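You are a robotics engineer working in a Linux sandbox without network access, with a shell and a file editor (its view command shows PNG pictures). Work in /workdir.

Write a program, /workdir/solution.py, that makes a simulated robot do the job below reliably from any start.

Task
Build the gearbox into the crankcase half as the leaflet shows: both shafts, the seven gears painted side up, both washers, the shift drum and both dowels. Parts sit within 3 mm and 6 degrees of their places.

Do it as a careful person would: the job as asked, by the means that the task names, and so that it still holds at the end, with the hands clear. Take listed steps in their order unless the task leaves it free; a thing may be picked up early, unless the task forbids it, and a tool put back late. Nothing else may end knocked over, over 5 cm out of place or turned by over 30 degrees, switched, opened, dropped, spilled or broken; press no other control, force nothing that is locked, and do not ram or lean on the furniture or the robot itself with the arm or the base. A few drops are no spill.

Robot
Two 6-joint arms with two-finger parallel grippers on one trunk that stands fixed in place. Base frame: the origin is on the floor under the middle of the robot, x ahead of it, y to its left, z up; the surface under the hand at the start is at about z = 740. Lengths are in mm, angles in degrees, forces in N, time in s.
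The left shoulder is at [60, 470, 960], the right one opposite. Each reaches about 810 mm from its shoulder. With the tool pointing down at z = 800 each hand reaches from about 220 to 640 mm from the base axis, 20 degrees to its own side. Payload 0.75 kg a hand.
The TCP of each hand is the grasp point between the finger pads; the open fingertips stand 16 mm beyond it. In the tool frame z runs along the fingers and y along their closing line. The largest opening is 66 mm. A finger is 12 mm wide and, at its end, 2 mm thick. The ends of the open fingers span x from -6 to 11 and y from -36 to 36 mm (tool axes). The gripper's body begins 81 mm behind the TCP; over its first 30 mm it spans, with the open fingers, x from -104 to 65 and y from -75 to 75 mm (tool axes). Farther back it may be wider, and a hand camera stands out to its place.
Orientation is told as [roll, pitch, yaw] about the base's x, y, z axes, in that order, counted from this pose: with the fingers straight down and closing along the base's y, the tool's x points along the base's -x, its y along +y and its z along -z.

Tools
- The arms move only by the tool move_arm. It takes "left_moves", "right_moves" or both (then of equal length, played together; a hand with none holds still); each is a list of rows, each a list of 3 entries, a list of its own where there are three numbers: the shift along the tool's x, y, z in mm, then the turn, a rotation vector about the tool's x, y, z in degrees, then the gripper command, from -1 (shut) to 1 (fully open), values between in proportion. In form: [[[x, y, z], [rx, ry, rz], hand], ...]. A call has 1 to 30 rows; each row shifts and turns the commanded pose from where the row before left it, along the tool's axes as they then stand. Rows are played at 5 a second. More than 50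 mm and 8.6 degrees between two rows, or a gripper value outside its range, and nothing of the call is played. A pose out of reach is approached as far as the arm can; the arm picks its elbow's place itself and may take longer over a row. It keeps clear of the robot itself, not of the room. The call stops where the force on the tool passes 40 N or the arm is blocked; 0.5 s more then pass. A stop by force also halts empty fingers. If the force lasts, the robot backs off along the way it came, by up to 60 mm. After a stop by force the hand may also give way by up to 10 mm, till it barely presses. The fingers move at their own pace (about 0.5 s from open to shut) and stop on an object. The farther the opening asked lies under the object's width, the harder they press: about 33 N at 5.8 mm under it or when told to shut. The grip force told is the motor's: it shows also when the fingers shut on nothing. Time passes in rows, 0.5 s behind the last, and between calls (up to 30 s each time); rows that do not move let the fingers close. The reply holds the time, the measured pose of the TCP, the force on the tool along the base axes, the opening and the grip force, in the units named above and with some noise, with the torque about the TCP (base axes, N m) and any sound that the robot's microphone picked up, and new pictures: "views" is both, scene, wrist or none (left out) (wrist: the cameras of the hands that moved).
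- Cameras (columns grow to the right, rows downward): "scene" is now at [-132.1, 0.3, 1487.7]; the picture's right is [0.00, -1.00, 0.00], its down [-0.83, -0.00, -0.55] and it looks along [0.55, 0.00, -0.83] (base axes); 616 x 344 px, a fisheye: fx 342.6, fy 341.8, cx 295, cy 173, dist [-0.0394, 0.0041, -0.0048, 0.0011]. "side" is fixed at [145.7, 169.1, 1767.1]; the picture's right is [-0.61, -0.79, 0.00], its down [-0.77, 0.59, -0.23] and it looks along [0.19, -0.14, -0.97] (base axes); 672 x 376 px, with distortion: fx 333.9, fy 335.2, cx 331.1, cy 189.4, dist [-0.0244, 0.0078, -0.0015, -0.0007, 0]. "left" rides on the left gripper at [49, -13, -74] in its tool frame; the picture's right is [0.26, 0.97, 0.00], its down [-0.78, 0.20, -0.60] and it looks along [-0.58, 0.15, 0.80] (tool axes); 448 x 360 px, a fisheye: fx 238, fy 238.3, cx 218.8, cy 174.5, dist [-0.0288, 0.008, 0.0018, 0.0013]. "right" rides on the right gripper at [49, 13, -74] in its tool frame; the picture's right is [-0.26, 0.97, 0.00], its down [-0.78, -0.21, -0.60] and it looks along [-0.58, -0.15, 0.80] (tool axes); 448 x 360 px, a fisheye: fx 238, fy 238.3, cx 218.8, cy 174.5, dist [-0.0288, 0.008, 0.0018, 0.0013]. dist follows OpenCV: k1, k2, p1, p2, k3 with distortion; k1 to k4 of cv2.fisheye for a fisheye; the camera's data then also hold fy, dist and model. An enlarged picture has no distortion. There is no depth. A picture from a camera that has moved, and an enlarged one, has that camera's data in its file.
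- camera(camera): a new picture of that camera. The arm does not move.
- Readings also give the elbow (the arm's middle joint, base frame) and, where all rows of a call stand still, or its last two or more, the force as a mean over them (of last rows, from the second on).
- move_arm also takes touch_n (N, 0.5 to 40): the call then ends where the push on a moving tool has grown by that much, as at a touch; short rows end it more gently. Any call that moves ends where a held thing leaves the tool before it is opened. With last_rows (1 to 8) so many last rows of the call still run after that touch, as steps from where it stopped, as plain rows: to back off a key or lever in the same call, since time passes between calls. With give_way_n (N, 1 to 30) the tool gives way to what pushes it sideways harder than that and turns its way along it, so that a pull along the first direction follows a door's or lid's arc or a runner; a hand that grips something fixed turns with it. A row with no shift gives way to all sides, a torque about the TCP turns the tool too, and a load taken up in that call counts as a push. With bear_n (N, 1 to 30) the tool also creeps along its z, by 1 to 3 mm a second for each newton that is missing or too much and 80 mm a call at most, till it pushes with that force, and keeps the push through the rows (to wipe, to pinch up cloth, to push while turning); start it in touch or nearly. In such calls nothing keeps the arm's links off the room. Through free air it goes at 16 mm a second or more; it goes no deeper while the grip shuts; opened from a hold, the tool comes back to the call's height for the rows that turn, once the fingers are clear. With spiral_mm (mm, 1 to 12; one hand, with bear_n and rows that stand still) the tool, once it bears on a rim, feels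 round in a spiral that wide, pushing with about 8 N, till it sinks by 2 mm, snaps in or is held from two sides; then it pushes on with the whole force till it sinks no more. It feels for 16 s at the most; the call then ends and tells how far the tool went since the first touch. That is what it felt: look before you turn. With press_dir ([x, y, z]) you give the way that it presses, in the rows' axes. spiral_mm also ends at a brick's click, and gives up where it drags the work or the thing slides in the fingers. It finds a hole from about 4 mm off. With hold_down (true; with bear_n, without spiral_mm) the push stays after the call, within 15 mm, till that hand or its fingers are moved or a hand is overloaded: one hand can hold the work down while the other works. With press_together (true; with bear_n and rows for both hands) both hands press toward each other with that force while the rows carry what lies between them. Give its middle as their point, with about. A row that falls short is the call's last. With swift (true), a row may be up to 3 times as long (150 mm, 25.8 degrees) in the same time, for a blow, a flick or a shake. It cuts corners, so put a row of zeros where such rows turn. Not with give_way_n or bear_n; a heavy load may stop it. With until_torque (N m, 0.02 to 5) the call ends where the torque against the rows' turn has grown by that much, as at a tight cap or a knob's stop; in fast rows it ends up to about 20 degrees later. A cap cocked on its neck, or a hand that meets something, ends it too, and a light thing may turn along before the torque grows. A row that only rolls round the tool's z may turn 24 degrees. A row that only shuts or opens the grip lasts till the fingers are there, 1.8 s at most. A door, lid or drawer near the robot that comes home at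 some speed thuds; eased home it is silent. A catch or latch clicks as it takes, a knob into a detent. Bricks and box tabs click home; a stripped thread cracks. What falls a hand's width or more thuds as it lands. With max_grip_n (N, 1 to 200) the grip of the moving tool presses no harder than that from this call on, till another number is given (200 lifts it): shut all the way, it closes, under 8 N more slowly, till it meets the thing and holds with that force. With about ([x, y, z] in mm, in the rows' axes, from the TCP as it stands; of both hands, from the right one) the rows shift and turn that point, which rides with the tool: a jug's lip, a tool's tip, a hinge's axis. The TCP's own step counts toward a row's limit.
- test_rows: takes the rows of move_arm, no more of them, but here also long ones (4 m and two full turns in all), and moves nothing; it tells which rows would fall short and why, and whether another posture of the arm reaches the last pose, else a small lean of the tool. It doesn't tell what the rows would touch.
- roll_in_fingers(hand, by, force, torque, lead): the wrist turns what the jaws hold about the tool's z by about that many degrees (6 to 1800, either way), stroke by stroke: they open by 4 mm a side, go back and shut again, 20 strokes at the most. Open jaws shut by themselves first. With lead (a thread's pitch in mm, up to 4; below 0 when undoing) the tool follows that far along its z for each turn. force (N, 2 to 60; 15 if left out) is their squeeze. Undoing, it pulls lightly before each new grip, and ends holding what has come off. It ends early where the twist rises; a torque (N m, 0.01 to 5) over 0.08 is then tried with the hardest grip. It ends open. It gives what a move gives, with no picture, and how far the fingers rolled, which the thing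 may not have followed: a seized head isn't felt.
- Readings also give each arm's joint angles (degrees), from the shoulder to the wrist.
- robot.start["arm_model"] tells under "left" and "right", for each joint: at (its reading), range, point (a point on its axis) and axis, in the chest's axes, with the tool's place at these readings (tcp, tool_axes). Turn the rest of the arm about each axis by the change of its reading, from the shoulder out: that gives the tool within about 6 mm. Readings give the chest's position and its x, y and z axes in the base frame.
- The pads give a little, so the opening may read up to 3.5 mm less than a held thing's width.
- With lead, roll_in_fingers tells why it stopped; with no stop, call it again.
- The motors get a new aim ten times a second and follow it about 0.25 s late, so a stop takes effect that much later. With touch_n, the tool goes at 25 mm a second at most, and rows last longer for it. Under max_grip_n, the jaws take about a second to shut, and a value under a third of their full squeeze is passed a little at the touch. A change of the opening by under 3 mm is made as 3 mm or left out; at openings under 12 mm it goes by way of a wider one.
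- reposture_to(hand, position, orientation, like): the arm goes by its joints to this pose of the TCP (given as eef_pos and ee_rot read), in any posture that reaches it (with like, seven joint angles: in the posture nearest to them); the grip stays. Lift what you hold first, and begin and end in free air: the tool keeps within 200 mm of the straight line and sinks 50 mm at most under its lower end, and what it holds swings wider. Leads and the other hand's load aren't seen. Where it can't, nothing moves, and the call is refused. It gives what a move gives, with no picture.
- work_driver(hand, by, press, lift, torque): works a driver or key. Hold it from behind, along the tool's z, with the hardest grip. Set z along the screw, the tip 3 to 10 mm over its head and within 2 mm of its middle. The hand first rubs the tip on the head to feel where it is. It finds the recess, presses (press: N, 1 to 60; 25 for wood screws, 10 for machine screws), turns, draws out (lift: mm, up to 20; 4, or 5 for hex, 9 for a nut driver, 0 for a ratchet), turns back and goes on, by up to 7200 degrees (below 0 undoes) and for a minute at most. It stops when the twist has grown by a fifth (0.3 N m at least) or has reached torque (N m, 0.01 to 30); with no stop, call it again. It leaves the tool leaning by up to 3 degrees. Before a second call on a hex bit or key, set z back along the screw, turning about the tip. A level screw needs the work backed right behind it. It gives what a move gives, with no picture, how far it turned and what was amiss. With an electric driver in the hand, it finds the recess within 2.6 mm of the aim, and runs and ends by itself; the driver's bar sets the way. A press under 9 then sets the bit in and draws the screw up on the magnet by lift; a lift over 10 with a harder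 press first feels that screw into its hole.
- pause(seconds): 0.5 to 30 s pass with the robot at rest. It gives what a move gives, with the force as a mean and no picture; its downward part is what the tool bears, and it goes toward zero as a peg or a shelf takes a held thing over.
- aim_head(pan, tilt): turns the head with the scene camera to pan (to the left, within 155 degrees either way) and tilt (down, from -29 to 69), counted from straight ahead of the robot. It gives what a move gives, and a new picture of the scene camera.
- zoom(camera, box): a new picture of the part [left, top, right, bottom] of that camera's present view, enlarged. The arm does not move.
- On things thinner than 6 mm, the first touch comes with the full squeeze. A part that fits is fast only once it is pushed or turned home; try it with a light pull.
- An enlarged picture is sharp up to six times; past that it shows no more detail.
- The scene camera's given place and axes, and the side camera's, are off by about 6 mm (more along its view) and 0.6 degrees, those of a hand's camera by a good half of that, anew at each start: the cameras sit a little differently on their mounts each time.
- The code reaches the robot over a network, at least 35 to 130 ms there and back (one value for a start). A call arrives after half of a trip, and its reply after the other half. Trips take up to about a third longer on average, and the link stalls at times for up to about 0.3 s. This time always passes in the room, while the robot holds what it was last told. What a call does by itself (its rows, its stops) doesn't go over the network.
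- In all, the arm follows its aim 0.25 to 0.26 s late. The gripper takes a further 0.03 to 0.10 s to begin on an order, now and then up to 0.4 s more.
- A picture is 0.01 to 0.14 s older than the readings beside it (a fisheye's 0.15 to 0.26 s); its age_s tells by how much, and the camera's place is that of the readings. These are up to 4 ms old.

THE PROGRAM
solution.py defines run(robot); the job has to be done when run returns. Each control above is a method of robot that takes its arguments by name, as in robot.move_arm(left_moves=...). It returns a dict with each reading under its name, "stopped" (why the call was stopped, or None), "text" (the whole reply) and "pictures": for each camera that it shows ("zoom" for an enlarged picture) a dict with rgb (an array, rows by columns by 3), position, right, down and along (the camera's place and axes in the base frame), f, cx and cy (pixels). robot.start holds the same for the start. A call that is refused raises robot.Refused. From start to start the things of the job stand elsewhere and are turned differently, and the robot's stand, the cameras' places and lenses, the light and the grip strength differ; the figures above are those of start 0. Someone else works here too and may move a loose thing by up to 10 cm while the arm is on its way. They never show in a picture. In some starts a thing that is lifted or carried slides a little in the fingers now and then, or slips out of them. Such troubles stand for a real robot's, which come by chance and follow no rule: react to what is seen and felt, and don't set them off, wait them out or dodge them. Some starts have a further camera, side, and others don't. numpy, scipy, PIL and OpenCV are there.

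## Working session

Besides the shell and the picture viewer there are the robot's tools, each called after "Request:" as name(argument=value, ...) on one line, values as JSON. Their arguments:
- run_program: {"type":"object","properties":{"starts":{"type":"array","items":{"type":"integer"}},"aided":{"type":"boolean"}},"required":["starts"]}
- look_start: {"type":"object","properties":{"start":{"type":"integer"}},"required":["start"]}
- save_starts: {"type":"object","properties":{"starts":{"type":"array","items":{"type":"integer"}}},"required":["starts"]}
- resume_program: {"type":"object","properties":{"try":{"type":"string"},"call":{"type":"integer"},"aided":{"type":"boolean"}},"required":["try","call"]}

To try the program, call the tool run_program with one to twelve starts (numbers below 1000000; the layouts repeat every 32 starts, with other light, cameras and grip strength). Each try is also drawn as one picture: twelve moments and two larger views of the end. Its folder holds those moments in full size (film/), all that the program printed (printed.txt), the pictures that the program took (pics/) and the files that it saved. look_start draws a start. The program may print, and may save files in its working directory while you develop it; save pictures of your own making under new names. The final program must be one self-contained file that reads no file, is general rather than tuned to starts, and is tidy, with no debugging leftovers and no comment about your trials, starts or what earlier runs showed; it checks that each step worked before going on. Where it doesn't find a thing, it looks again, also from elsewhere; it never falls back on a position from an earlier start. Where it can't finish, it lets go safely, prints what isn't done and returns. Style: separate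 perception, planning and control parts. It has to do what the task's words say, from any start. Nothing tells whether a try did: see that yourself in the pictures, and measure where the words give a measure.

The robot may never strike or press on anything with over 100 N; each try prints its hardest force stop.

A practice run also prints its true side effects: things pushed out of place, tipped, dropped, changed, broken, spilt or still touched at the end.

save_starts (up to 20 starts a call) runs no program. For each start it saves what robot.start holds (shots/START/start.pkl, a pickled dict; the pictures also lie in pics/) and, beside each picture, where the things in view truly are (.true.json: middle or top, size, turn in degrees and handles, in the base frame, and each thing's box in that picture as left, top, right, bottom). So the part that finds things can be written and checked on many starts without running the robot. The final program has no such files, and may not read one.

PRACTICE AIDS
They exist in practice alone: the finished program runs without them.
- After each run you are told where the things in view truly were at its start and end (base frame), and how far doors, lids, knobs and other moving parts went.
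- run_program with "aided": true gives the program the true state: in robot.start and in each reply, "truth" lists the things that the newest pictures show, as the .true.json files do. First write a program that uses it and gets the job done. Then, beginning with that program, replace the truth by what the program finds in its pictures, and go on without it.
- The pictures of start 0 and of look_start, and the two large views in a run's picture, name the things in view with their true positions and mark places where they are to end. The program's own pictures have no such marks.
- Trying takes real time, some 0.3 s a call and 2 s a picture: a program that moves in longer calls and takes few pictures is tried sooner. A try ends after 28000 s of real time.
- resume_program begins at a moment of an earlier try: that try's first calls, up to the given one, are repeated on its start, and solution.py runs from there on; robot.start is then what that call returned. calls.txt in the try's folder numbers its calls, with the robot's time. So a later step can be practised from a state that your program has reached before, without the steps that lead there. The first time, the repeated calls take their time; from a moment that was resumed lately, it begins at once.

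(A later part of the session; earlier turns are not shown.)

```bash
cd /workdir && cat src/60_job.py
```

```text
# ======================================================================================
# The job: looking round the workplace, and fitting the parts
# ======================================================================================

class Workplace:
    """The arms, the bench and the parts. It moves the arms about and keeps track of the parts."""

    def __init__(self, robot):
        self.robot = robot
        self.arms = {hand: Arm(robot, hand) for hand in SIDES}
        self.parts = gearbox()
        self.working = None
        self.snags = np.zeros((0, 3))
        self.hunches, self.letdowns = [], []
        self.looks = 0
        self.surroundings = self.bench = self.scene = self.scene_balance = None

    def relief(self, *without):
        """The bench with all parts but these, and with the places where the fingers have met something."""
        return self.bench.with_parts([part for part in self.parts if part not in without]).with_points(self.snags)

    def missing(self, shape=None):
        return [part for part in self.parts if part.pose is None and shape in (None, part.shape)]

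    def set_up(self):
        """Finds the crankcase, the leaflet and the parts, and learns where the arms truly are."""
        for arm in self.arms.values():
            arm.anchor()
            arm.follow([PARKED])
        base = self.find_bench()
        for arm in self.arms.values():
            arm.model = ArmModel(arm.hand, base, arm.stated_mount)
        unseen = self.scan_scene(False)
        for arm in self.arms.values():
            self.calibrate(arm)
        self.comb(self.low_places, 6, False, unseen)
        self.comb(self.low_places, 10, True)

    def find_bench(self):
        """Places the scene camera and the fixed things. Returns the base frame in the bench frame."""
        for pan, tilt in ((0, 52), (8, 46), (-8, 58)):
            picture = self.robot.aim_head(pan=pan, tilt=tilt)["pictures"]["scene"]
            base = find_case(View(picture, stated_pose(picture))).pose.inverse()
            self.scene = View(picture, base @ stated_pose(picture))
            zoomed = self.robot.zoom(camera="scene", box=box_round(self.scene, CASE_EDGES.points, 60))
            close = View(zoomed["pictures"]["zoom"], self.scene.pose)
            fit = locate_camera([close], stiffness(10, 10, 15, 0.7, 0.7, 0.7))
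            trace("case", fit.matched, fit.expected, base.inverse().p)
            if fit.share > 0.5:
                self.scene.pose = close.pose = fit.pose
                self.scene_balance = white_balance(close)
                self.scene.blockers = [Relief.of_surroundings(base, None).with_crankcase()]
                self.surroundings = Relief.of_surroundings(base, find_leaflet(self.scene).pose)
                self.bench = self.surroundings.with_crankcase()
                return base
        raise Trouble("the crankcase is not to be seen")

    def calibrate(self, arm):
        self.use(arm)
        for _ in range(12):
            self.travel(arm, survey_posture(arm.model, self.relief(), arm.q))
            view = self.look(arm)
            if len(arm.model.sightings) >= 7:
                arm.balance = arm.balance * white_balance(view)
                return
        raise Trouble(f"the {arm.hand} hand's camera does not find the crankcase")

    def use(self, arm):
        """Parks the arm that has been working, unless it is this one."""
        if self.working not in (None, arm):
            self.travel(self.working, PARKED)
        if arm and arm is not self.working:
            arm.anchor()
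        self.working = arm

    def travel(self, arm, q, part=None, held=None):
        points = gripper_points(arm.width)[::3]
        if part:
            points = np.vstack([points, held.apply(part.shape.hull)])
        postures = route(arm.model, self.relief(part), arm.q, q, points, arm.payload)
        if postures is None:
            raise Trouble("there is no free way")
        arm.follow(postures, pace=15 if part else 45, still=2)

    def look(self, arm, part=None):
        """A picture from the hand's camera. Where the crankcase shows in it, the arm learns from it."""
        view = arm.picture()
        view.blockers = [Fingers(arm.tool, arm.width), *self.parts]
        doubt = arm.model.doubt(arm.q)
        loose = stiffness(20, 20, 20, 5, 5, 5)
        if np.sqrt(np.diag(doubt)[3:]).max() > 0.4:
            fit = search_camera(view, loose)
        else:
            fit = locate_camera([view], np.linalg.inv(doubt))
            guess, view.pose = view.pose, fit.pose
            fit = locate_camera([view], loose, (2, 1.5))
            view.pose = guess
        trace("look", arm.hand, fit.matched, fit.expected, view.pose.change_to(fit.pose))
        if fit.matched > 50 and fit.share > 0.5:
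            arm.model.learn(arm.q, fit)
        view.pose = arm.model.camera(arm.q)
        view.blockers = [Fingers(arm.tool, arm.width), self.bench, *(p for p in self.parts if p is not part)]
        return view

    def close_up(self, arm, view, points):
        points = points[view.framed(points)]
        if len(points) == 0:
            return view
        close = arm.picture(box_round(view, points, 40))
        close.blockers = view.blockers
        return close

    def places(self, wanted):
        """The wanted ones of places all over the mat, at the height of a small part."""
        places = grid(np.arange(*MAT[:2], 10), np.arange(*MAT[2:], 10), [0])
        places[:, 2] = self.bench.height(places) + 12
        return places[wanted(places)]

    def view_of(self, points, frame, distance, slant):
        """An enlarged view that holds the frame, from where a hand's camera sees these points well."""
        self.looks += 1
        options = [(*lookout(arm.model, self.relief(), points, distance, slant, self.looks), arm)
                   for arm in self.arms.values()]
        _, q, arm = min(options, key=lambda option: option[0] + (option[2] is not self.working))
        if q is None:
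            return None
        self.use(arm)
        self.travel(arm, q)
        return self.close_up(arm, self.look(arm), frame)

    def identify(self, views, wanted, tumbled):
        """Gives the missing parts the poses in which these views show them.

        Where parts may have tumbled there is more to mistake for them, so each sighting gets a close look."""
        for shape in (COUNTERSHAFT, MAIN_SHAFT, *GEARS.values(), DRUM, WASHER, DOWEL):
            for sighting in search(views, self.parts, shape, wanted, tumbled)[:4] if self.missing(shape) else []:
                for part in self.missing(shape)[:1]:
                    if tumbled and sighting.merit > least_merit(shape) - 0.13:
                        self.inspect(part, sighting.pose)
                    elif sighting.merit > least_merit(shape):
                        part.pose = sighting.pose
                        trace("found", part.name, part.pose.p, part.pose.axis)

    def inspect(self, part, pose):
        """Takes a close look at a pose that the part may have. What shows there is kept as a hunch."""
        def near(places):
            return norm(places[..., :2] - middle[:2], axis=-1) < 15

        shape, middle = part.shape, pose.apply(part.shape.middle)
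        if sum(near(hunch.pose.apply(shape.middle)) for owner, hunch in self.hunches if owner is part) > 1:
            return
        hull = pose.apply(shape.hull[::3])
        frame = middle + (hull - middle) * 1.2 + circle(len(hull)) * 10
        view = self.view_of(hull[hull[:, 2] > middle[2]], frame, 200, 28)
        found = search([view], self.parts, shape, near, True) if view else []
        hunch = found[0] if found else Sighting(pose, 0.0)
        hunch.merit -= 0.1 * sum(near(place) for owner, place in self.letdowns if owner is shape)
        self.hunches.append((part, hunch))
        trace("inspected", part.name, middle, round(hunch.merit, 2), hunch.pose.apply(shape.middle), hunch.pose.axis)
        show(part, view, hunch.pose, balance=self.working.balance) if view else None
        if hunch.merit > least_merit(shape) + 0.05:
            part.pose = hunch.pose

    def open_places(self, places):
        return self.surroundings.height(places, 3) <= MAT_Z

    def low_places(self, places):
        return self.open_places(places) & (self.bench.height(places, -2) < RACK_Z + 2)

    def scan_scene(self, tumbled):
        """Looks for the missing parts with the scene camera. Returns the places that it cannot see."""
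        self.use(None)
        views = []
        for corner in grid([-213, -10], [-360, -141, 79], [MAT_Z]):
            box = box_round(self.scene, corner + grid([0, 205], [0, 219], [0, 50]), 40)
            picture = self.robot.zoom(camera="scene", box=box)["pictures"]["zoom"]
            views.append(View(picture, self.scene.pose, self.scene_balance, [self.bench, *self.parts]))
        self.identify(views, self.low_places, tumbled)
        places = self.places(self.low_places)
        return places[~np.any([view.sees(places - UP * 10) for view in views], 0)]

    def comb(self, wanted, looks, tumbled, places=None):
        """Looks at the wanted places, or just at these of them, with the hands' cameras till no part is missing."""
        places = self.places(wanted) if places is None else places
        for _ in range(looks):
            if not self.missing() or len(places) == 0:
                return
            near = norm(places[:, None, :2] - places[:, :2], axis=2) < 85
            near = near[near.sum(1).argmax()]
            trace("comb", places[near].mean(0), len(places), near.sum())
            view = self.view_of(places[near][::4], places[near].mean(0) + circle(12) * 105, 250, 12)
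            if view:
                self.identify([view], wanted, tumbled)
            places = places[~view.sees(places) if view else ~near]

    def best_hunch(self, part, leniency):
        """The likeliest pose that close looks have given for the part, if it falls short by no more than this."""
        hunches = [hunch for owner, hunch in self.hunches if owner is part]
        best = max(hunches, key=lambda hunch: hunch.merit, default=None)
        return best.pose if best and best.merit > least_merit(part.shape) - leniency else None

    def find_again(self, part):
        """Looks for a part that is not where it was: in the seats near there, round about, and then everywhere."""
        def nearby(places):
            return self.open_places(places) & (norm(places[..., :2] - last_seen[:2], axis=-1) < 125)

        last_seen = CASE_MIDDLE if part.last_seen is None else part.last_seen
        self.hunches = []
        for seat in sorted(open_seats(self.parts, part.shape), key=lambda seat: norm(seat.pose.p - last_seen)):
            if part.pose is None and norm((seat.pose.p - last_seen)[:2]) < 30:
                self.inspect(part, seat.pose.raised(20 if seat.carrier else 0))
        self.comb(nearby, 4, True)
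        if part.pose is None and not self.best_hunch(part, 0):
            self.comb(self.low_places, 4, True, self.scan_scene(True))
        if not self.best_hunch(part, 0.05):
            self.comb(self.open_places, 8, True)
        part.pose = part.pose or self.best_hunch(part, 0.2)
        if part.pose is None:
            raise Vanished("it is nowhere to be seen")
        for twin in self.parts:
            if twin.shape is part.shape and not twin.fitted and twin.seat.holds(part.pose):
                part.pose, twin.pose, twin.fitted = twin.pose, part.pose, True
                trace("found seated", twin.name)
                return

    def measure(self, arm, part):
        """Measures a loose part from close by. Tells whether it is there."""
        view, relief = self.look(arm, part), self.relief(part)
        first = measure_resting([view], part.shape, settled(relief, part.shape, part.pose), 12)
        close = self.close_up(arm, view, first.pose.apply(part.shape.hull))
        fit = measure_closely(close, relief, part.shape, first.pose)
        trace("measure", part.name, first.matched, first.expected, fit.matched, fit.expected, round(likeness(close, part.shape, fit.pose), 2), fit.pose.p, fit.pose.axis, "moved", fit.pose.p - part.pose.p)
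        show(part, close, fit.pose)
        there = merit(close, part.shape, fit) > 0.38 or fit.share > 0.65 or merit(view, part.shape, first) > 0.52
        if there:
            part.pose = fit.pose
        return there

    def measure_held(self, arm, part, held):
        """The pose in the tool's frame of the part that the arm holds; None if it cannot be made out."""
        shape, part.pose = part.shape, arm.tool @ held
        view = self.look(arm, part)
        tool, guess = arm.tool, arm.tool @ held
        sunk = [guess.raised(-depth) for depth in ((0, 16, 32) if shape.length > 50 else (0,))]
        starts = [start for pose in sunk for start in slid_poses(view, shape, tool, pose, 9, range(-36, 37, 12))]
        rough = measure_held(view, shape, tool, guess, starts).pose
        close = self.close_up(arm, view, np.vstack([guess.apply(shape.hull), rough.apply(shape.hull)]))
        starts = [start for pose in (guess, rough) for start in slid_poses(close, shape, tool, pose, 2.5)]
        fit = measure_held(close, shape, tool, guess, starts)
        if fit.share < 0.7:
            slid = [guess.shifted(tool.R @ shift) for shift in grid([-5, 0, 5], [0], [-5, 0, 5])]
            slid += [guess.raised(-depth) for depth in range(10, 41, 5) if shape.length > 50]
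            starts = [start for pose in slid for start in slid_poses(close, shape, tool, pose, 2.5, range(-24, 25, 12))]
            fit = measure_held(close, shape, tool, guess, [fit.pose, *starts])
        if fit.share > 0.5:
            off_middle = tool.local(fit.pose.along(fit.pose.local(tool.apply(PINCH))[2]))[1]
            arm.model.fingers = arm.model.fingers.shifted([0, 0.6 * off_middle, 0])
        now = arm.tool.inverse() @ fit.pose
        trace("held", part.name, fit.matched, fit.expected, "shift", now.p - held.p, "turn", turn_vector(swing(held.axis, now.axis)), "w", arm.width)
        show(part, close, fit.pose, tool=tool, guess=guess, width=arm.width, balance=arm.balance)
        return now if fit.share > 0.25 else None

    def measure_seated(self, arm, part, seat):
        """Measures a part that was left in this seat. Tells whether it is there."""
        view = self.look(arm, part)
        close = self.close_up(arm, view, seat.pose.apply(part.shape.hull))
        fit = measure_seated([close], part.shape, seat)
        trace("seated", part.name, fit.matched, fit.expected, round(likeness(close, part.shape, fit.pose), 2), fit.pose.p - seat.pose.p, fit.pose.axis)
        show(part, close, fit.pose)
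        part.pose = fit.pose
        return fit.share > 0.25


class Fitter:
    """Takes the parts up and fits them, one after the other."""
    CARRIES, TROUBLES = 16, 8  # the most for one part
    ENTRIES = ((0, False), (0, False), (1.7, False), (-1.7, False), (0, True), (0, True))  # shift of aim, feeling round

    def __init__(self, workplace):
        self.place = workplace
        self.parts = workplace.parts
        self.models = [arm.model for arm in workplace.arms.values()]

    def loose(self):
        return [part for part in self.parts if part.pose is not None and not part.fitted]

    def plan_for(self, part, pose, seat, *without):
        others = [other for other in self.loose() if other not in (part, *without)]
        if any(other.is_over(part.shape, place) for other in others for place in (pose, seat.pose)):
            return None
        return plan_carry(self.models, self.place.relief(part, *without), part.shape, pose, seat)

    def neighbours(self, part):
        """The loose parts near this one or near its seat, the nearest first."""
        def gap(other):
            apart = min(norm((other.middle - place)[:2]) for place in (part.middle, part.seat.pose.p))
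            return apart - other.shape.length / 2

        return sorted((other for other in self.loose() if other is not part and gap(other) < 100), key=gap)

    def plan(self, part):
        """The next carry towards fitting this part, and what it moves: the part, or one that is in the way.

        Of two like parts, the handier one is taken, unless the other has got caught up on the shafts."""
        twins = [twin for twin in self.loose() if twin.shape is part.shape]
        twins = [twin for twin in twins if twin.middle[2] > RIM_Z + 15] or twins
        options = [(twin, pose) for twin in twins for pose in like_poses(part.shape, twin.pose)]
        plans = [(self.plan_for(twin, pose, part.seat), twin, pose) for twin, pose in options]
        carry, twin, pose = min(plans, key=lambda plan: cost_of(plan[0]))
        twin.pose = part.pose
        part.pose = pose
        if carry is None or carry.take.cost + carry.take.grasp.cost > 2.5:
            for other in self.neighbours(part)[:3]:
                gain = min(cost_of(carry), 99) - cost_of(self.plan_for(part, part.pose, part.seat, other))
                relief = self.place.relief(other)
                clearing = gain > 2 and plan_clearing(self.models, relief, other, part.middle, gain - 1)
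                if clearing:
                    trace("plan clearing", other.name, round(gain, 1), round(clearing.cost, 1), clearing.seat.pose.p)
                    return other, clearing
        if carry is None and len(self.place.snags):
            self.place.snags = self.place.snags[:0]
            return self.plan(part)
        if carry is None:
            self.place.letdowns.append((part.shape, part.middle))
            part.last_seen, part.pose = part.middle, None
            raise Trouble("there is no way to take it")
        trace("plan", part.name, carry.take.model.hand, round(carry.take.cost, 1), round(carry.leave.cost, 1), "lean", round(angle_between(carry.take.tool.axis, -UP)), round(angle_between(carry.leave.tool.axis, -UP)), carry.take.grasp.grip.height, carry.take.grasp.roll, "" if carry.seat is part.seat else ("via", carry.seat.pose.p))
        return part, carry

    def approach(self, arm, part, stance):
        """Brings the open hand over the part and measures it there. Returns the stance that suits it then."""
        arm.opening = OPEN
        for _ in range(3):
            over = stance.tool.raised(height_over_pinch(part.pose, stance.grasp) + HOVER)
            self.place.travel(arm, arm.model.joints(over))
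            if not self.place.measure(arm, part):
                self.place.letdowns.append((part.shape, part.middle))
                raise Lost("it is not where it was seen")
            planned = stance.tool
            stance = pick_stance(arm.model, self.place.relief(part), part.pose, stance.grasp, planned)
            if stance is None:
                raise Trouble("it cannot be taken as planned")
            if norm(planned.change_to(stance.tool)[3:]) < 15:
                break
        return stance

    def take(self, arm, part, stance):
        """Grips the part and draws it out of what it stands in. Returns the grasp that came of it."""
        stance = self.approach(arm, part, stance)
        aim, grasp, top = stance.tool, stance.grasp, height_over_pinch(part.pose, stance.grasp)
        arm.opening = stance.opening
        arm.settle(aim.raised(top + 16), PINCH, 1.8, 6)
        if top > 12:
            arm.go_straight(aim.raised(10))
        arm.settle(aim.raised(6), PINCH, 0.9, 4)
        if grasp.grip.ledge is not None:
            left = arm.slide(aim.raised(-4), PINCH, 2.5, 6.5, 0.9) - 4
            if not grasp.grip.offset:
                arm.ease()
        else:
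            left = arm.slide(aim, PINCH, 4, 6, 0.9)
        trace("at part", round(left, 1), arm.miss(aim, PINCH), arm.force)
        if left > 4:
            tips = gripper_points(stance.opening)
            self.place.snags = np.vstack([self.place.snags, arm.tool.apply(tips[tips[:, 2] > FINGERTIP - 1])])
            raise Lost("the fingers met something on their way down")
        arm.grip(0)
        trace("gripped", arm.width, arm.miss(aim, PINCH), arm.force)
        if not -4 < arm.width - grasp.grip.width < 1.5:
            arm.grip(stance.opening)
            self.place.letdowns.append((part.shape, part.middle))
            raise Lost("the fingers did not close on it")
        arm.held_width, arm.payload = arm.width, part.shape.weight
        self.place.snags, self.place.letdowns = self.place.snags[:0], []
        height = grasp.held.local(PINCH)[2]
        free = [0, 1, 0] if abs(grasp.held.axis[1]) > 0.5 else [1, 0, 1]
        middle, axis = arm.tool.local(part.pose.along(height)), unit(part.pose.axis @ arm.tool.R * free)
        middle[1] = grasp.grip.offset
        held = Pose(middle - axis * height, swing(grasp.held.axis, axis) @ grasp.held.R)
        sunk = self.place.relief(part).height(part.pose.p) - part.pose.p[2]
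        if sunk > 5 and part.pose.axis[2] > 0.95:
            arm.slide(arm.tool.raised(sunk + 1), held.p, 6, 22, 1.5, 0.5)
        return Grasp(part.shape, grasp.grip, held)

    def bring(self, arm, part, grasp, stance, seat):
        """Carries the part over the seat and measures how it sits in the fingers.

        Returns the stance that suits that."""
        relief, final = self.place.relief(part), seat is part.seat
        if seat.carrier:
            top = seat.carrier.pose.along(seat.carrier.shape.length)
            seat = Seat(Pose((*top[:2], seat.pose.p[2])), seat.mouth, seat.carrier)
        for attempt in range(3):
            hover = 22 + 8 * (part.shape.length > 50) + 12 * (attempt == 2)
            over = stance.tool.raised(seat.mouth - (stance.tool @ grasp.held).p[2] + hover)
            self.place.travel(arm, arm.model.joints(over), part, grasp.held)
            matters = seat.depth or (part.shape.slender and seat.pose.axis[2] > 0.5)
            held = self.place.measure_held(arm, part, grasp.held) if matters else grasp.held
            if held is None:
                continue
            grasp.held = held
            planned, stance = stance.tool, seat_stance(arm.model, relief, seat, grasp, stance.tool)
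            if stance is None:
                raise Misheld("it sits badly in the fingers")
            trace("replanned", round(stance.cost, 1), planned.change_to(stance.tool))
            if norm(planned.change_to(stance.tool)[3:]) < 8 or attempt == 2:
                return stance
        if final:
            raise Misheld("it cannot be made out in the fingers")
        return stance

    def insert(self, arm, part, stance, seat, shift, feel):
        """Lowers the part into its seat. If it does not go in at once, it may feel for the way.

        The aim is shifted along the tool's x, the way in which the camera is least sure of the part."""
        aim, held = stance.tool.shifted(unit(stance.tool.R[:, 0] * [1, 1, 0]) * shift), stance.grasp.held
        foot, depth = held.p, seat.mouth - (aim @ held).p[2]
        arm.settle(aim.raised(depth + 11), foot, 2.0, 5)
        if seat.depth == 0:
            arm.settle(aim.raised(5), foot, 3, 3)
            arm.slide(aim.raised(-2), foot, 2.5, 7, 0.9, 1.5)
        else:
            entered = arm.enter(aim.raised(depth), foot, 0.9 if seat.carrier else 0.5)
            trace("entered", 0 if entered else 9, arm.miss(aim.raised(depth), foot), arm.force)
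            if not entered and feel:
                arm.feel_in(3, 6)
                now = self.place.measure_held(arm, part, held)
                if now and angle_between(now.axis, held.axis) < 8:
                    aim, foot = aim.shifted(aim.R @ (foot - now.p)), now.p
                    miss = arm.miss(aim.raised(depth), foot)
                    entered = miss[2] > 2.5 and norm(miss[:2]) < 5
            if not entered:
                raise Trouble("it does not find its way in")
            left = arm.slide(aim, foot, 12 if seat.carrier else 4, 11, 2 if seat.carrier else 1, 0.7)
            trace("down", round(left, 1), arm.miss(aim, foot), arm.force)
            if left > max(3.5, depth - 8):
                raise Trouble("it does not go in")
        if arm.force[2] + arm.payload > 4:
            arm.ease()

    def let_go(self, arm, part, stance, seat):
        """Opens the hand, draws it off, and looks whether the part has stayed in its seat."""
        arm.grip(stance.opening)
        part.pose = seat.pose
        top = max(seat.mouth, seat.pose.apply(part.shape.hull)[:, 2].max())
        arm.rise(top - arm.tool.apply(PINCH)[2] + 25)
        arm.grip(OPEN)
        if seat is not part.seat:
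            return
        if not self.place.measure_seated(arm, part, seat):
            raise Lost("it is not in its seat")
        part.fitted = part.pose.p[2] < seat.pose.p[2] + 3

    def deliver(self, arm, part, grasp, stance, seat):
        """Leaves the part that the arm holds in a seat."""
        for attempt, entry in enumerate(self.ENTRIES, 1):
            try:
                stance = self.bring(arm, part, grasp, stance, seat)
                self.insert(arm, part, stance, seat, *entry)
                break
            except Trouble as trouble:
                trace("TROUBLE holding", trouble)
                if arm.held_width is not None:
                    arm.rise(15)
                if arm.held_width is None or attempt == len(self.ENTRIES) or isinstance(trouble, Misheld):
                    raise
        self.let_go(arm, part, stance, seat)

    def set_aside(self, arm, part, grasp):
        """Puts the part that the arm holds down in a free place, to be taken anew."""
        relief = self.place.relief(part)
        for tilt in (0, 90):
            seats = spare_seats(relief, part.shape, tilt)
            options = [(seat_stance(arm.model, relief, seat, grasp), seat) for seat in seats]
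            stance, seat = min(options, key=lambda option: cost_of(option[0]), default=(None, None))
            if stance:
                self.deliver(arm, part, grasp, stance, seat)
                return

    def carry(self, part, plan):
        """Carries out a plan. If it goes wrong, the hand is taken away empty, and a lost part is looked for."""
        arm = self.place.arms[plan.take.model.hand]
        try:
            self.place.use(arm)
            grasp = self.take(arm, part, plan.take)
            try:
                self.deliver(arm, part, grasp, plan.leave, plan.seat)
            finally:
                if arm.held_width is not None:
                    self.set_aside(arm, part, grasp)
        except Trouble as trouble:
            if isinstance(trouble, (Lost, Halted)) or arm.held_width is not None:
                part.last_seen, part.pose = arm.tool.apply(PINCH), None
            self.withdraw(arm)
            raise

    def withdraw(self, arm):
        """Takes the hand up and away after a step that failed."""
        if arm.opening == 0:
            arm.grip(min(OPEN, arm.width + 8))
        arm.rise(max(20, TRAVEL_Z + FINGERTIP - arm.tool.p[2]))
        arm.grip(OPEN)

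    def install(self, part):
        """Tries till the part is seen in its seat. Tells whether it is."""
        troubles = 0
        for _ in range(self.CARRIES):
            try:
                for lost in self.place.missing():
                    if lost is part or lost.last_seen is not None:
                        self.place.find_again(lost)
                if not part.fitted:
                    self.carry(*self.plan(part))
            except Trouble as trouble:
                print(f"{part.name}: {trouble}")
                trace("TROUBLE", part.name, trouble)
                troubles += trouble.tries
            if part.fitted or troubles >= self.TROUBLES:
                break
        return part.fitted


def main(robot):
    workplace = Workplace(robot)
    try:
        workplace.set_up()
        fitter = Fitter(workplace)
        for part in workplace.parts:
            if not fitter.install(part):
                break
        workplace.use(None)
    except Trouble as trouble:
        print(f"Stopped: {trouble}")
    undone = [part.name for part in workplace.parts if not part.fitted]
    print("Not fitted: " + ", ".join(undone) if undone else "The gearbox is built.")
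```

```bash
cd /workdir && cat src/40_planning.py
```

```text
# ======================================================================================
# Planning
# ======================================================================================

HOVER = 40.0
TRAVEL_Z = 845.0  # above any loose part
CARRY_Z = 815.0  # above the small ones and the crankcase
STEEPEST = 2.0
PARKED = np.array([-15.0, -28.0, 120.0, 0.0, 88.0, 0.0])
TILTS = (0, 7, -7, 14, -14, 20, -20, 26, -26, 32, -32, 38, -36, 44, -42, 50, -48, 56, -56)
LYING_TILTS = (70, -70, 90, -90, 108, -108, 120, -120, 130, -130)
SPINS = Pose(np.zeros((72, 3)), np.array([about_z(angle) for angle in range(0, 360, 5)]))
CROWDING = {0: 7.0, 1.5: 3.0, 3: 1.0, 6: 0.25, 10: 0.08, 18: 0.0}  # cost of each clearance
AWKWARD = 1.5  # ways to take a part that cost this much more are tried only where the usual ones are poor


@dataclass
class Grasp:
    """A way to hold a part: its pose in the tool's frame, and how bad that is.

    The part is taken up with the closing line tipped by `roll`; it rights itself in the grip."""
    shape: Shape
    grip: Grip
    held: Pose
    cost: float = 0.0
    roll: float = 0.0


@dataclass
class Stance:
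    """A pose of the tool at a part, the opening to come or go with, and how bad they are."""
    model: ArmModel
    grasp: Grasp
    tool: Pose
    opening: float
    cost: float


@dataclass
class Carry:
    """A plan to take a part up and to leave it in a seat. onward is the cost of what is left to do then."""
    take: Stance
    leave: Stance
    seat: Seat
    onward: float = 0.0

    @property
    def cost(self):
        return self.take.grasp.cost + self.take.cost + self.leave.cost + self.onward


def cost_of(option):
    return option.cost if option else np.inf


def tip_depth(tilt):
    """How far the lowest corner of a fingertip lies under the pinch."""
    return (FINGERTIP - PINCH[2]) * math.cos(tilt * RAD) + 5.8 * abs(math.sin(tilt * RAD))


def grasps(shape, tilts):
    """The ways to hold a part with the tool at one of these tilts to its axis."""
    for tilt, grip in product(tilts, shape.grips):
        R = tool_turn(0, tilt).T
        if grip.ledge is None:
            held = Pose(PINCH - R[:, 2] * max(grip.height, tip_depth(tilt) + 1.2), R)
            cost = grip.cost
        else:
            aside = [0, grip.offset, 0] if grip.offset else [np.clip(tilt / 5, -3, 3), 0, 0]
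            held = Pose(PINCH - R[:, 2] * (grip.ledge + tip_depth(tilt)) + aside, R)
            cost = grip.cost + (tilt / (20 if grip.ledge >= 0 else 40)) ** 2
        if not shape.contains(held.local(HOUSING_POINTS), 6).any():
            yield Grasp(shape, grip, held, cost)
            for offset in (-3, 3) * (shape is DOWEL):
                yield Grasp(shape, grip, held.shifted([offset, 0, 0]), cost + AWKWARD)
            for roll in (-20, -10, 10, 20):
                if grip.ledge is None and not shape.length > 50 and grip.width * abs(roll) * RAD < 7.5 - grip.cost:
                    yield Grasp(shape, grip, held, cost + AWKWARD + (roll / 14) ** 2, roll)


def usual_grasps(shape, pose):
    """The ways to hold a part that has this pose. A dowel that lies in a tight place can be taken by its ends."""
    lying = resting_tilt(shape, pose) == 90
    by_ends = [Grasp(shape, Grip(10, 20), Pose(PINCH + [0, 10, rise], turn([90, 0, 0])), 3 + rise) for rise in (1, 3)]
    return [*grasps(shape, TILTS + LYING_TILTS * lying), *by_ends * (lying and shape is DOWEL)]


def gripper_clearance(relief, tool, opening, width):
    points = gripper_points(opening, width)
    return relief.clearance(tool.apply(points), np.clip((FINGERTIP - 6 - points[:, 2]) / 40, 0, 1))


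def strain(q):
    """A cost that grows towards the joints' limits."""
    cramped = np.maximum(0, 1 - np.minimum(q - JOINT_LOW, JOINT_HIGH - q) / 16)
    stretched = np.maximum(0, 52 - q[..., 2]) / 22
    return (cramped**2).sum(-1) * 1.2 + stretched**2 + (q[..., 3] / 90) ** 2 + (q[..., 5] / 300) ** 2


def nears_body(hand, q):
    """Whether the robot, going by its own readings, would keep the gripper off its platform in this posture."""
    x, _, z = forward(hand, q)[0].apply(HOUSING_POINTS).T
    return (x < PLATFORM[1] + np.where(z < PLATFORM[4] + 25, 3, -14)).any()


def tools_round(pose, held):
    """The tool's poses all round the axis of a part that has this pose and is held like this."""
    level = np.cross(UP, pose.axis)
    level = pose.R.T @ (level if norm(level) > 0.05 else [0, 1, 0])
    closing = held.R[1]
    spin = (math.atan2(level[1], level[0]) - math.atan2(closing[1], closing[0])) / RAD
    return pose @ Pose(R=about_z(spin)) @ SPINS @ held.inverse()


def best_stance(model, relief, grasp, tools, rise, gaps, near):
    """The best of these poses of the tool for an arm. It must also reach `rise` higher.

    gaps are the openings to try, on each side. near is a pose that it should not turn far from."""
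    lean, roll = np.arccos(np.clip(-tools.axis[:, 2], -1, 1)) / RAD, np.abs(tools.R[:, 2, 1])
    tools, lean, roll = (values[(lean < 63) & (roll < 0.6)] for values in (tools, lean, roll))
    if len(lean) == 0:
        return None
    postures = np.array([model.joints(tools.raised(height)) for height in (0, rise)])
    costs = strain(postures).mean(0) + (lean / 34) ** 2 + 4 * roll
    if near:
        costs += np.minimum(1, Rotation.from_matrix(tools.R @ near.R.T).magnitude() / RAD / 30)
    usable = np.flatnonzero(within_limits(postures, 1.5).all(0))
    best = None
    for k, (rank, gap) in product(usable[np.argsort(costs[usable])], enumerate(gaps)):
        cost, opening = costs[k] + 0.4 * rank, min(OPEN, grasp.grip.width + 2 * gap)
        if cost < cost_of(best):
            cost += CROWDING.get(gripper_clearance(relief, tools[k], opening, grasp.grip.width), np.inf)
            if cost < cost_of(best) and not nears_body(model.hand, postures[0, k]):
                best = Stance(model, grasp, tools[k], opening, cost)
    return best


def height_over_pinch(pose, grasp):
    """How far a part that has this pose and is held like this stands above the pinch."""
    return max(0, pose.apply(grasp.shape.hull)[:, 2].max() - pose.apply(grasp.held.local(PINCH))[2])


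def pick_stance(model, relief, pose, grasp, near=None):
    """The best stance for taking a part up. The fingertips stay above what the part rests on.

    Where the part is seen a little under its ground, it is the ground that lies lower than it was thought to."""
    hull = pose.apply(grasp.shape.hull)
    sunk = (relief.height(hull, -2) - hull[:, 2]).max()
    sunk = sunk if 0 < sunk < 3 else 0
    tools = tools_round(pose, grasp.held) @ Pose(PINCH, turn([grasp.roll, 0, 0])) @ Pose(-PINCH)
    if grasp.grip.ledge is None:
        tips = grid([-3.3, 8.3], np.array([-1, 1]) * (grasp.grip.width / 2 + 6), [FINGERTIP])
        lowest = tools.p[:, 2] + (tools.R[:, 2] @ tips.T).min(1)
        tools = tools.raised(np.clip(hull[:, 2].min() + 1 - lowest, 0, 4.5))
    gaps = [gap + abs(grasp.roll) / 10 for gap in grasp.grip.gaps]
    stance = best_stance(model, relief, grasp, tools.raised(sunk), height_over_pinch(pose, grasp) + HOVER, gaps, near)
    if stance is None:
        return None
    if grasp.shape is WASHER and pose.axis[2] > 0.99 and relief.height(pose.p, -10) > pose.p[2] - 2:
        stance.cost += (angle_between(stance.tool.axis, -UP) / 5) ** 2
    if grasp.grip.ledge == 0:
        stance.cost += (max(0, angle_between(pose.axis, UP) - 30) / 8) ** 2
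    return replace(stance, tool=stance.tool.raised(-sunk))


def seat_stance(model, relief, seat, grasp, near=None):
    """The best stance for leaving a part in a seat.

    It may be let go of a little above its place, or on its way down a shaft. A washer may go on at a slant."""
    if seat.carrier:
        drops = {drop: drop / 20 for drop in (0, 4, 10, 20, 35, 50) if drop <= seat.depth - 10}
    else:
        drops = {0: 0, 2: 1, 4: 3} if seat.depth else {0: 0, 2: 1, 4: 3, 10: 15}
    slants = (0, 7, -7, 14, -14) if grasp.shape is WASHER else (0,)
    gaps = (3,) if seat.depth or grasp.shape is WASHER else (6, 3)
    best = None
    for extra, drop, slant in sorted((drops[d] + (s / 12) ** 2, d, s) for d, s in product(drops, slants)):
        if extra < cost_of(best):
            tools = tools_round(seat.pose.raised(drop), Pose(grasp.held.p, about_y(slant) @ grasp.held.R))
            stance = best_stance(model, relief, grasp, tools, seat.depth - drop + 25, gaps, near)
            if cost_of(stance) + extra < cost_of(best):
                best = replace(stance, cost=stance.cost + extra)
    return best


def ranked(stances):
    return sorted(filter(None, stances), key=lambda stance: stance.cost + stance.grasp.cost)


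def cheapest(stances, complete, limit):
    """The cheapest carry, under a limit, that complete(stance) makes of one of these ranked stances."""
    best = None
    for stance in stances:
        if stance.cost + stance.grasp.cost < min(limit, cost_of(best)):
            carry = complete(stance)
            if carry.take and carry.leave and carry.cost < min(limit, cost_of(best)):
                best = carry
    return best


def like_poses(shape, pose):
    """The poses that come to the same: either end of a dowel or a washer that has tipped over may be its top."""
    return [pose] + [shape.end_for_end(pose)] * bool(shape in (DOWEL, WASHER) and pose.axis[2] < 0.7)


def resting_tilt(shape, pose):
    """The tilt at which a part that has this pose is best put down."""
    return 90 if shape.slender and abs(pose.axis[2]) < 0.7 else 0


def spare_seats(relief, shape, tilt):
    """Free places where a part can be put down at this tilt, the nearest to the case first."""
    if shape.length > 50 and tilt == 0:
        return free_holes(relief, shape)
    places, free = grid(np.arange(-185, 200, 11), np.arange(-280, 270, 15), [MAT_Z]), []
    for R in leanings([tilt]):
        hull = (shape.hull[::5] - shape.middle) @ R.T
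        under = places[:, None] + hull
        inside = (under[..., 0].min(1) > MAT[0] + 30) & (under[..., 1].max(1) < MAT[3] - 30)
        for place in places[inside & (relief.height(under, 18) <= MAT_Z).all(1)]:
            free.append(Pose(place - R @ shape.middle - UP * hull[:, 2].min(), R))
    nearness = [-norm(pose.apply(shape.middle) - CASE_MIDDLE) for pose in free]
    ends = np.array([[*pose.apply(shape.middle), *pose.axis * 80] for pose in free])
    return [Seat(free[k], free[k].p[2]) for k in distinct_best(nearness, ends, 55 if tilt == 90 else 28, 150)]


def plan_aside(takes, relief, seats, onward, limit=np.inf):
    """The cheapest carry from one of these ranked stances to one of these seats.

    onward(pose, limit) tells the cost of what is left to do with the part in that pose."""
    best = None
    for seat in seats if takes else []:
        limit, least = min(limit, cost_of(best) - 0.5), takes[0].cost + takes[0].grasp.cost
        rest = onward(seat.pose, limit - least)
        if least + rest < limit:
            best = cheapest(takes, lambda s: Carry(s, seat_stance(s.model, relief, seat, s.grasp), seat, rest),
                            limit) or best
    return best


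def plan_carry(models, relief, shape, pose, seat):
    """The next carry on a part's way to its seat: straight there, or to where another grasp can take over."""
    def straight_there(start, limit):
        return cheapest(leaves, lambda s: Carry(pick_stance(s.model, relief, start, s.grasp), s, seat), limit)

    def by_relay(start, limit):
        return 1.5 + cost_of(straight_there(start, min(limit - 1.5, fair_cost() + (12 if awkward else 4))))

    def fair_cost():
        return leaves[0].cost + 4 * bool(resting_tilt(shape, pose))

    if shape in GEARS.values() and pose.axis[2] < 0.35:
        return plan_righting(models, relief, shape, pose)
    options, leaves, takes, best = list(product(models, usual_grasps(shape, pose))), [], [], None
    for awkward in (False, True):
        batch = [(model, grasp) for model, grasp in options if (grasp.cost >= AWKWARD) == awkward]
        leaves = ranked(leaves + [seat_stance(model, relief, seat, grasp) for model, grasp in batch
                                  if grasp.grip.fits_in])
        if not leaves:
            continue
        best = straight_there(pose, cost_of(best)) or best
        if cost_of(best) > fair_cost() + 2.5:
            takes = ranked(takes + [pick_stance(model, relief, pose, grasp) for model, grasp in batch])
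            for tilt in {0, resting_tilt(shape, pose)}:
                able = [take for take in takes if abs(angle_between(take.grasp.held.axis, -UP) - tilt) < 60]
                best = plan_aside(able[:30], relief, spare_seats(relief, shape, tilt), by_relay, cost_of(best)) or best
        if cost_of(best) < fair_cost() + 4:
            break
    return best


def plan_righting(models, relief, shape, pose):
    """The next carry for a gear that is not painted side up: it is stood on its edge, and then laid down."""
    def takes(start, goal, most_lean):
        tilt = angle_between(start.axis, UP)
        tilts = [t for t in range(-174, 181, 6) if max(abs(abs(t) - tilt), abs(abs(t) - goal)) < most_lean]
        usual = [grasp for grasp in grasps(shape, tilts) if grasp.cost == 0]
        return ranked(pick_stance(model, relief, start, grasp) for model, grasp in product(models, usual))

    def onward(start, limit):
        tilt = round(angle_between(start.axis, UP))
        return tilt / 8 + (tilt / 8 < limit and min(map(cost_of, takes(start, max(0, tilt - 90), 50)), default=np.inf))

    best = None
    for goal in (0, 90, 180):
        seats = spare_seats(relief, shape, goal)
        best = plan_aside(takes(pose, goal, 57), relief, seats, onward, cost_of(best)) or best
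    return best


def plan_clearing(models, relief, part, clear_of, limit):
    """A carry that takes this part well away from a place; None if there is none under the limit."""
    options = product(models, usual_grasps(part.shape, part.pose))
    takes = ranked(pick_stance(model, relief, part.pose, grasp) for model, grasp in options)
    seats = spare_seats(relief, part.shape, resting_tilt(part.shape, part.pose))
    away = [seat for seat in seats if norm((seat.pose.apply(part.shape.middle) - clear_of)[:2]) > 80]
    return plan_aside(takes[:30], relief, away, lambda *_: 0, limit)


def straight(model, start, end, step=20.0):
    """Postures along a straight line of the tool, without the first; None if one is out of reach."""
    change = start.change_to(end)
    count = int(max(norm(change[:3]) / step, norm(change[3:]) / 5)) + 1
    postures = [model.joints(start.towards(end, (k + 1) / count)) for k in range(count)]
    return postures if within_limits(np.array(postures)).all() else None


def lifted(model, tool, level):
    """The tool's pose at a height of at least `level`, drawn in as far as reach demands."""
    inward = unit((model.foot.p - tool.p) * [1, 1, 0])
    for retreat in range(0, 130, 10):
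        pose = tool.raised(max(0, level - tool.p[2])).shifted(inward * retreat)
        if within_limits(model.joints(pose)):
            return pose
    return None


def drawn_in(model, relief, q, points, weight):
    """Postures from q on in which elbow and wrist alone bring a load so near that the shoulder can raise it."""
    def torque(posture):
        own, levers = gravity_loads(model.hand, posture)
        return abs(own[1] + weight * levers[1])

    def free(posture):
        placed = model.tool(posture).apply(points)
        return within_limits(posture) and (placed[:, 2] > relief.height(placed, 10) + 5).all()

    if torque(q) < SHOULDER_TORQUE:
        return [q]
    postures = [q, q + np.array([0, 0, -1, 0, 1, 0]) * np.clip(q[2] - JOINT_LOW[2] - 3, 0, 20)]
    while torque(postures[-1]) > SHOULDER_TORQUE - 0.6 and free(postures[-1] + [0, 0, 0, 0, 4, 0]):
        postures.append(postures[-1] + [0, 0, 0, 0, 4, 0])
    return postures


def route(model, relief, q_start, q_end, points, weight):
    """Postures that take the tool up, across and down, clear of everything; None if there are none.

    points are those of the gripper and of what it holds, in the tool's frame. A hand that bears
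    a weight stays as low as it can, so that nothing falls far."""
    def least_height(pose):
        placed = pose.apply(points)
        floor = np.maximum(relief.height(placed, 18) + 18, CARRY_Z if weight else TRAVEL_Z)
        return pose.p[2] + (floor - placed[:, 2]).max()

    far = norm((model.tool(q_end).p - model.tool(q_start).p)[:2]) > 60
    *first, q_start = drawn_in(model, relief, q_start, points, weight) if far else [q_start]
    count = int(np.abs((q_end - q_start) * [1, 1, 1, 0.4, 0.4, 0.25]).max() / 1.5) + 2
    way = [model.tool(q) for q in np.linspace(q_start, q_end, count)]
    start, end = way[0], way[-1]
    places = np.array([pose.p[:2] for pose in way])
    ramps = norm(places[:, None] - places, axis=2) * STEEPEST
    heights = np.array([pose.p[2] for pose in way])
    if weight:
        heights[1:-1] = 0
    across = way
    for _ in range(5):
        heights = (np.maximum(heights, [least_height(pose) for pose in across]) - ramps).max(1)
        across = [lifted(model, pose.raised(min(0, z - pose.p[2])), z) for pose, z in zip(way, heights)]
        if None in across:
            return None
        if all(pose.p[2] > least_height(pose) - 1 for pose in across):
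            up, down = straight(model, start, across[0], 30), straight(model, end, across[-1], 30)
            if up is None or down is None:
                return None
            postures = [*first, q_start, *up, *(model.joints(pose) for pose in across), *down[::-1], q_end]
            return thinned(postures)[1:]
    return None


def thinned(postures):
    """These postures without those that lie on the way between the others anyhow."""
    offsets = (np.array(postures) - postures[0]) * [1, 1, 1, 0.4, 0.4, 0.15]
    shares = np.clip(offsets @ offsets[-1] / (offsets[-1] @ offsets[-1] + 1e-9), 0, 1)
    strays = norm(offsets - shares[:, None] * offsets[-1], axis=1)
    worst = int(strays.argmax())
    if strays[worst] < 0.25:
        return [postures[0], postures[-1]]
    return thinned(postures[:worst + 1])[:-1] + thinned(postures[worst:])


def viewpoints(model, relief, target, distance, seed):
    """Postures from which the hand's camera sees the target from about this far."""
    rng, points = np.random.default_rng(seed), gripper_points(OPEN)[::7]
    for _ in range(500):
        gaze = unit(circle(360)[rng.integers(360)] * rng.uniform(0, 1) - UP)
        R = swing(-UP, gaze) @ about_z(rng.uniform(0, 360)) @ FINGERS_DOWN @ about_y(rng.uniform(5, 20))
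        tool = Pose(target - gaze * distance * rng.uniform(0.8, 1.2) - R @ model.mount.p, R)
        q = model.joints(tool)
        if within_limits(q, 8) and abs(q[3]) < 70:
            placed = tool.apply(points)
            if (placed[:, 2] > np.maximum(relief.height(placed, 18) + 35, CARRY_Z)).all():
                yield q


def survey_posture(model, relief, q_now):
    """The posture near at hand from which a picture of the crankcase tells most about the arm."""
    def gain(q):
        H = model.sensitivity(q) / model.SCATTER[:, None]
        return np.linalg.slogdet(np.eye(6) + H @ model.covariance @ H.T)[1] - np.abs(q - q_now).max() / 200

    postures = viewpoints(model, relief, CASE_MIDDLE, 260, len(model.sightings))
    return max((q for q in postures if model.tool(q).p[2] > 925), key=gain)


def lookout(model, relief, points, distance, slant, seed):
    """The cost of the best posture for a look down on these points at about this slant, and that posture."""
    def cost(q):
        eye = model.camera(q).p
        return ((angle_between(eye - target, UP) - slant) / 15) ** 2 + strain(q) + 6 * relief.hides(points, eye).mean()

    target = points.mean(0)
    options = [(cost(q), q) for q in viewpoints(model, relief, target, distance, seed)]
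    return min(options, key=lambda option: option[0], default=(np.inf, None))
```

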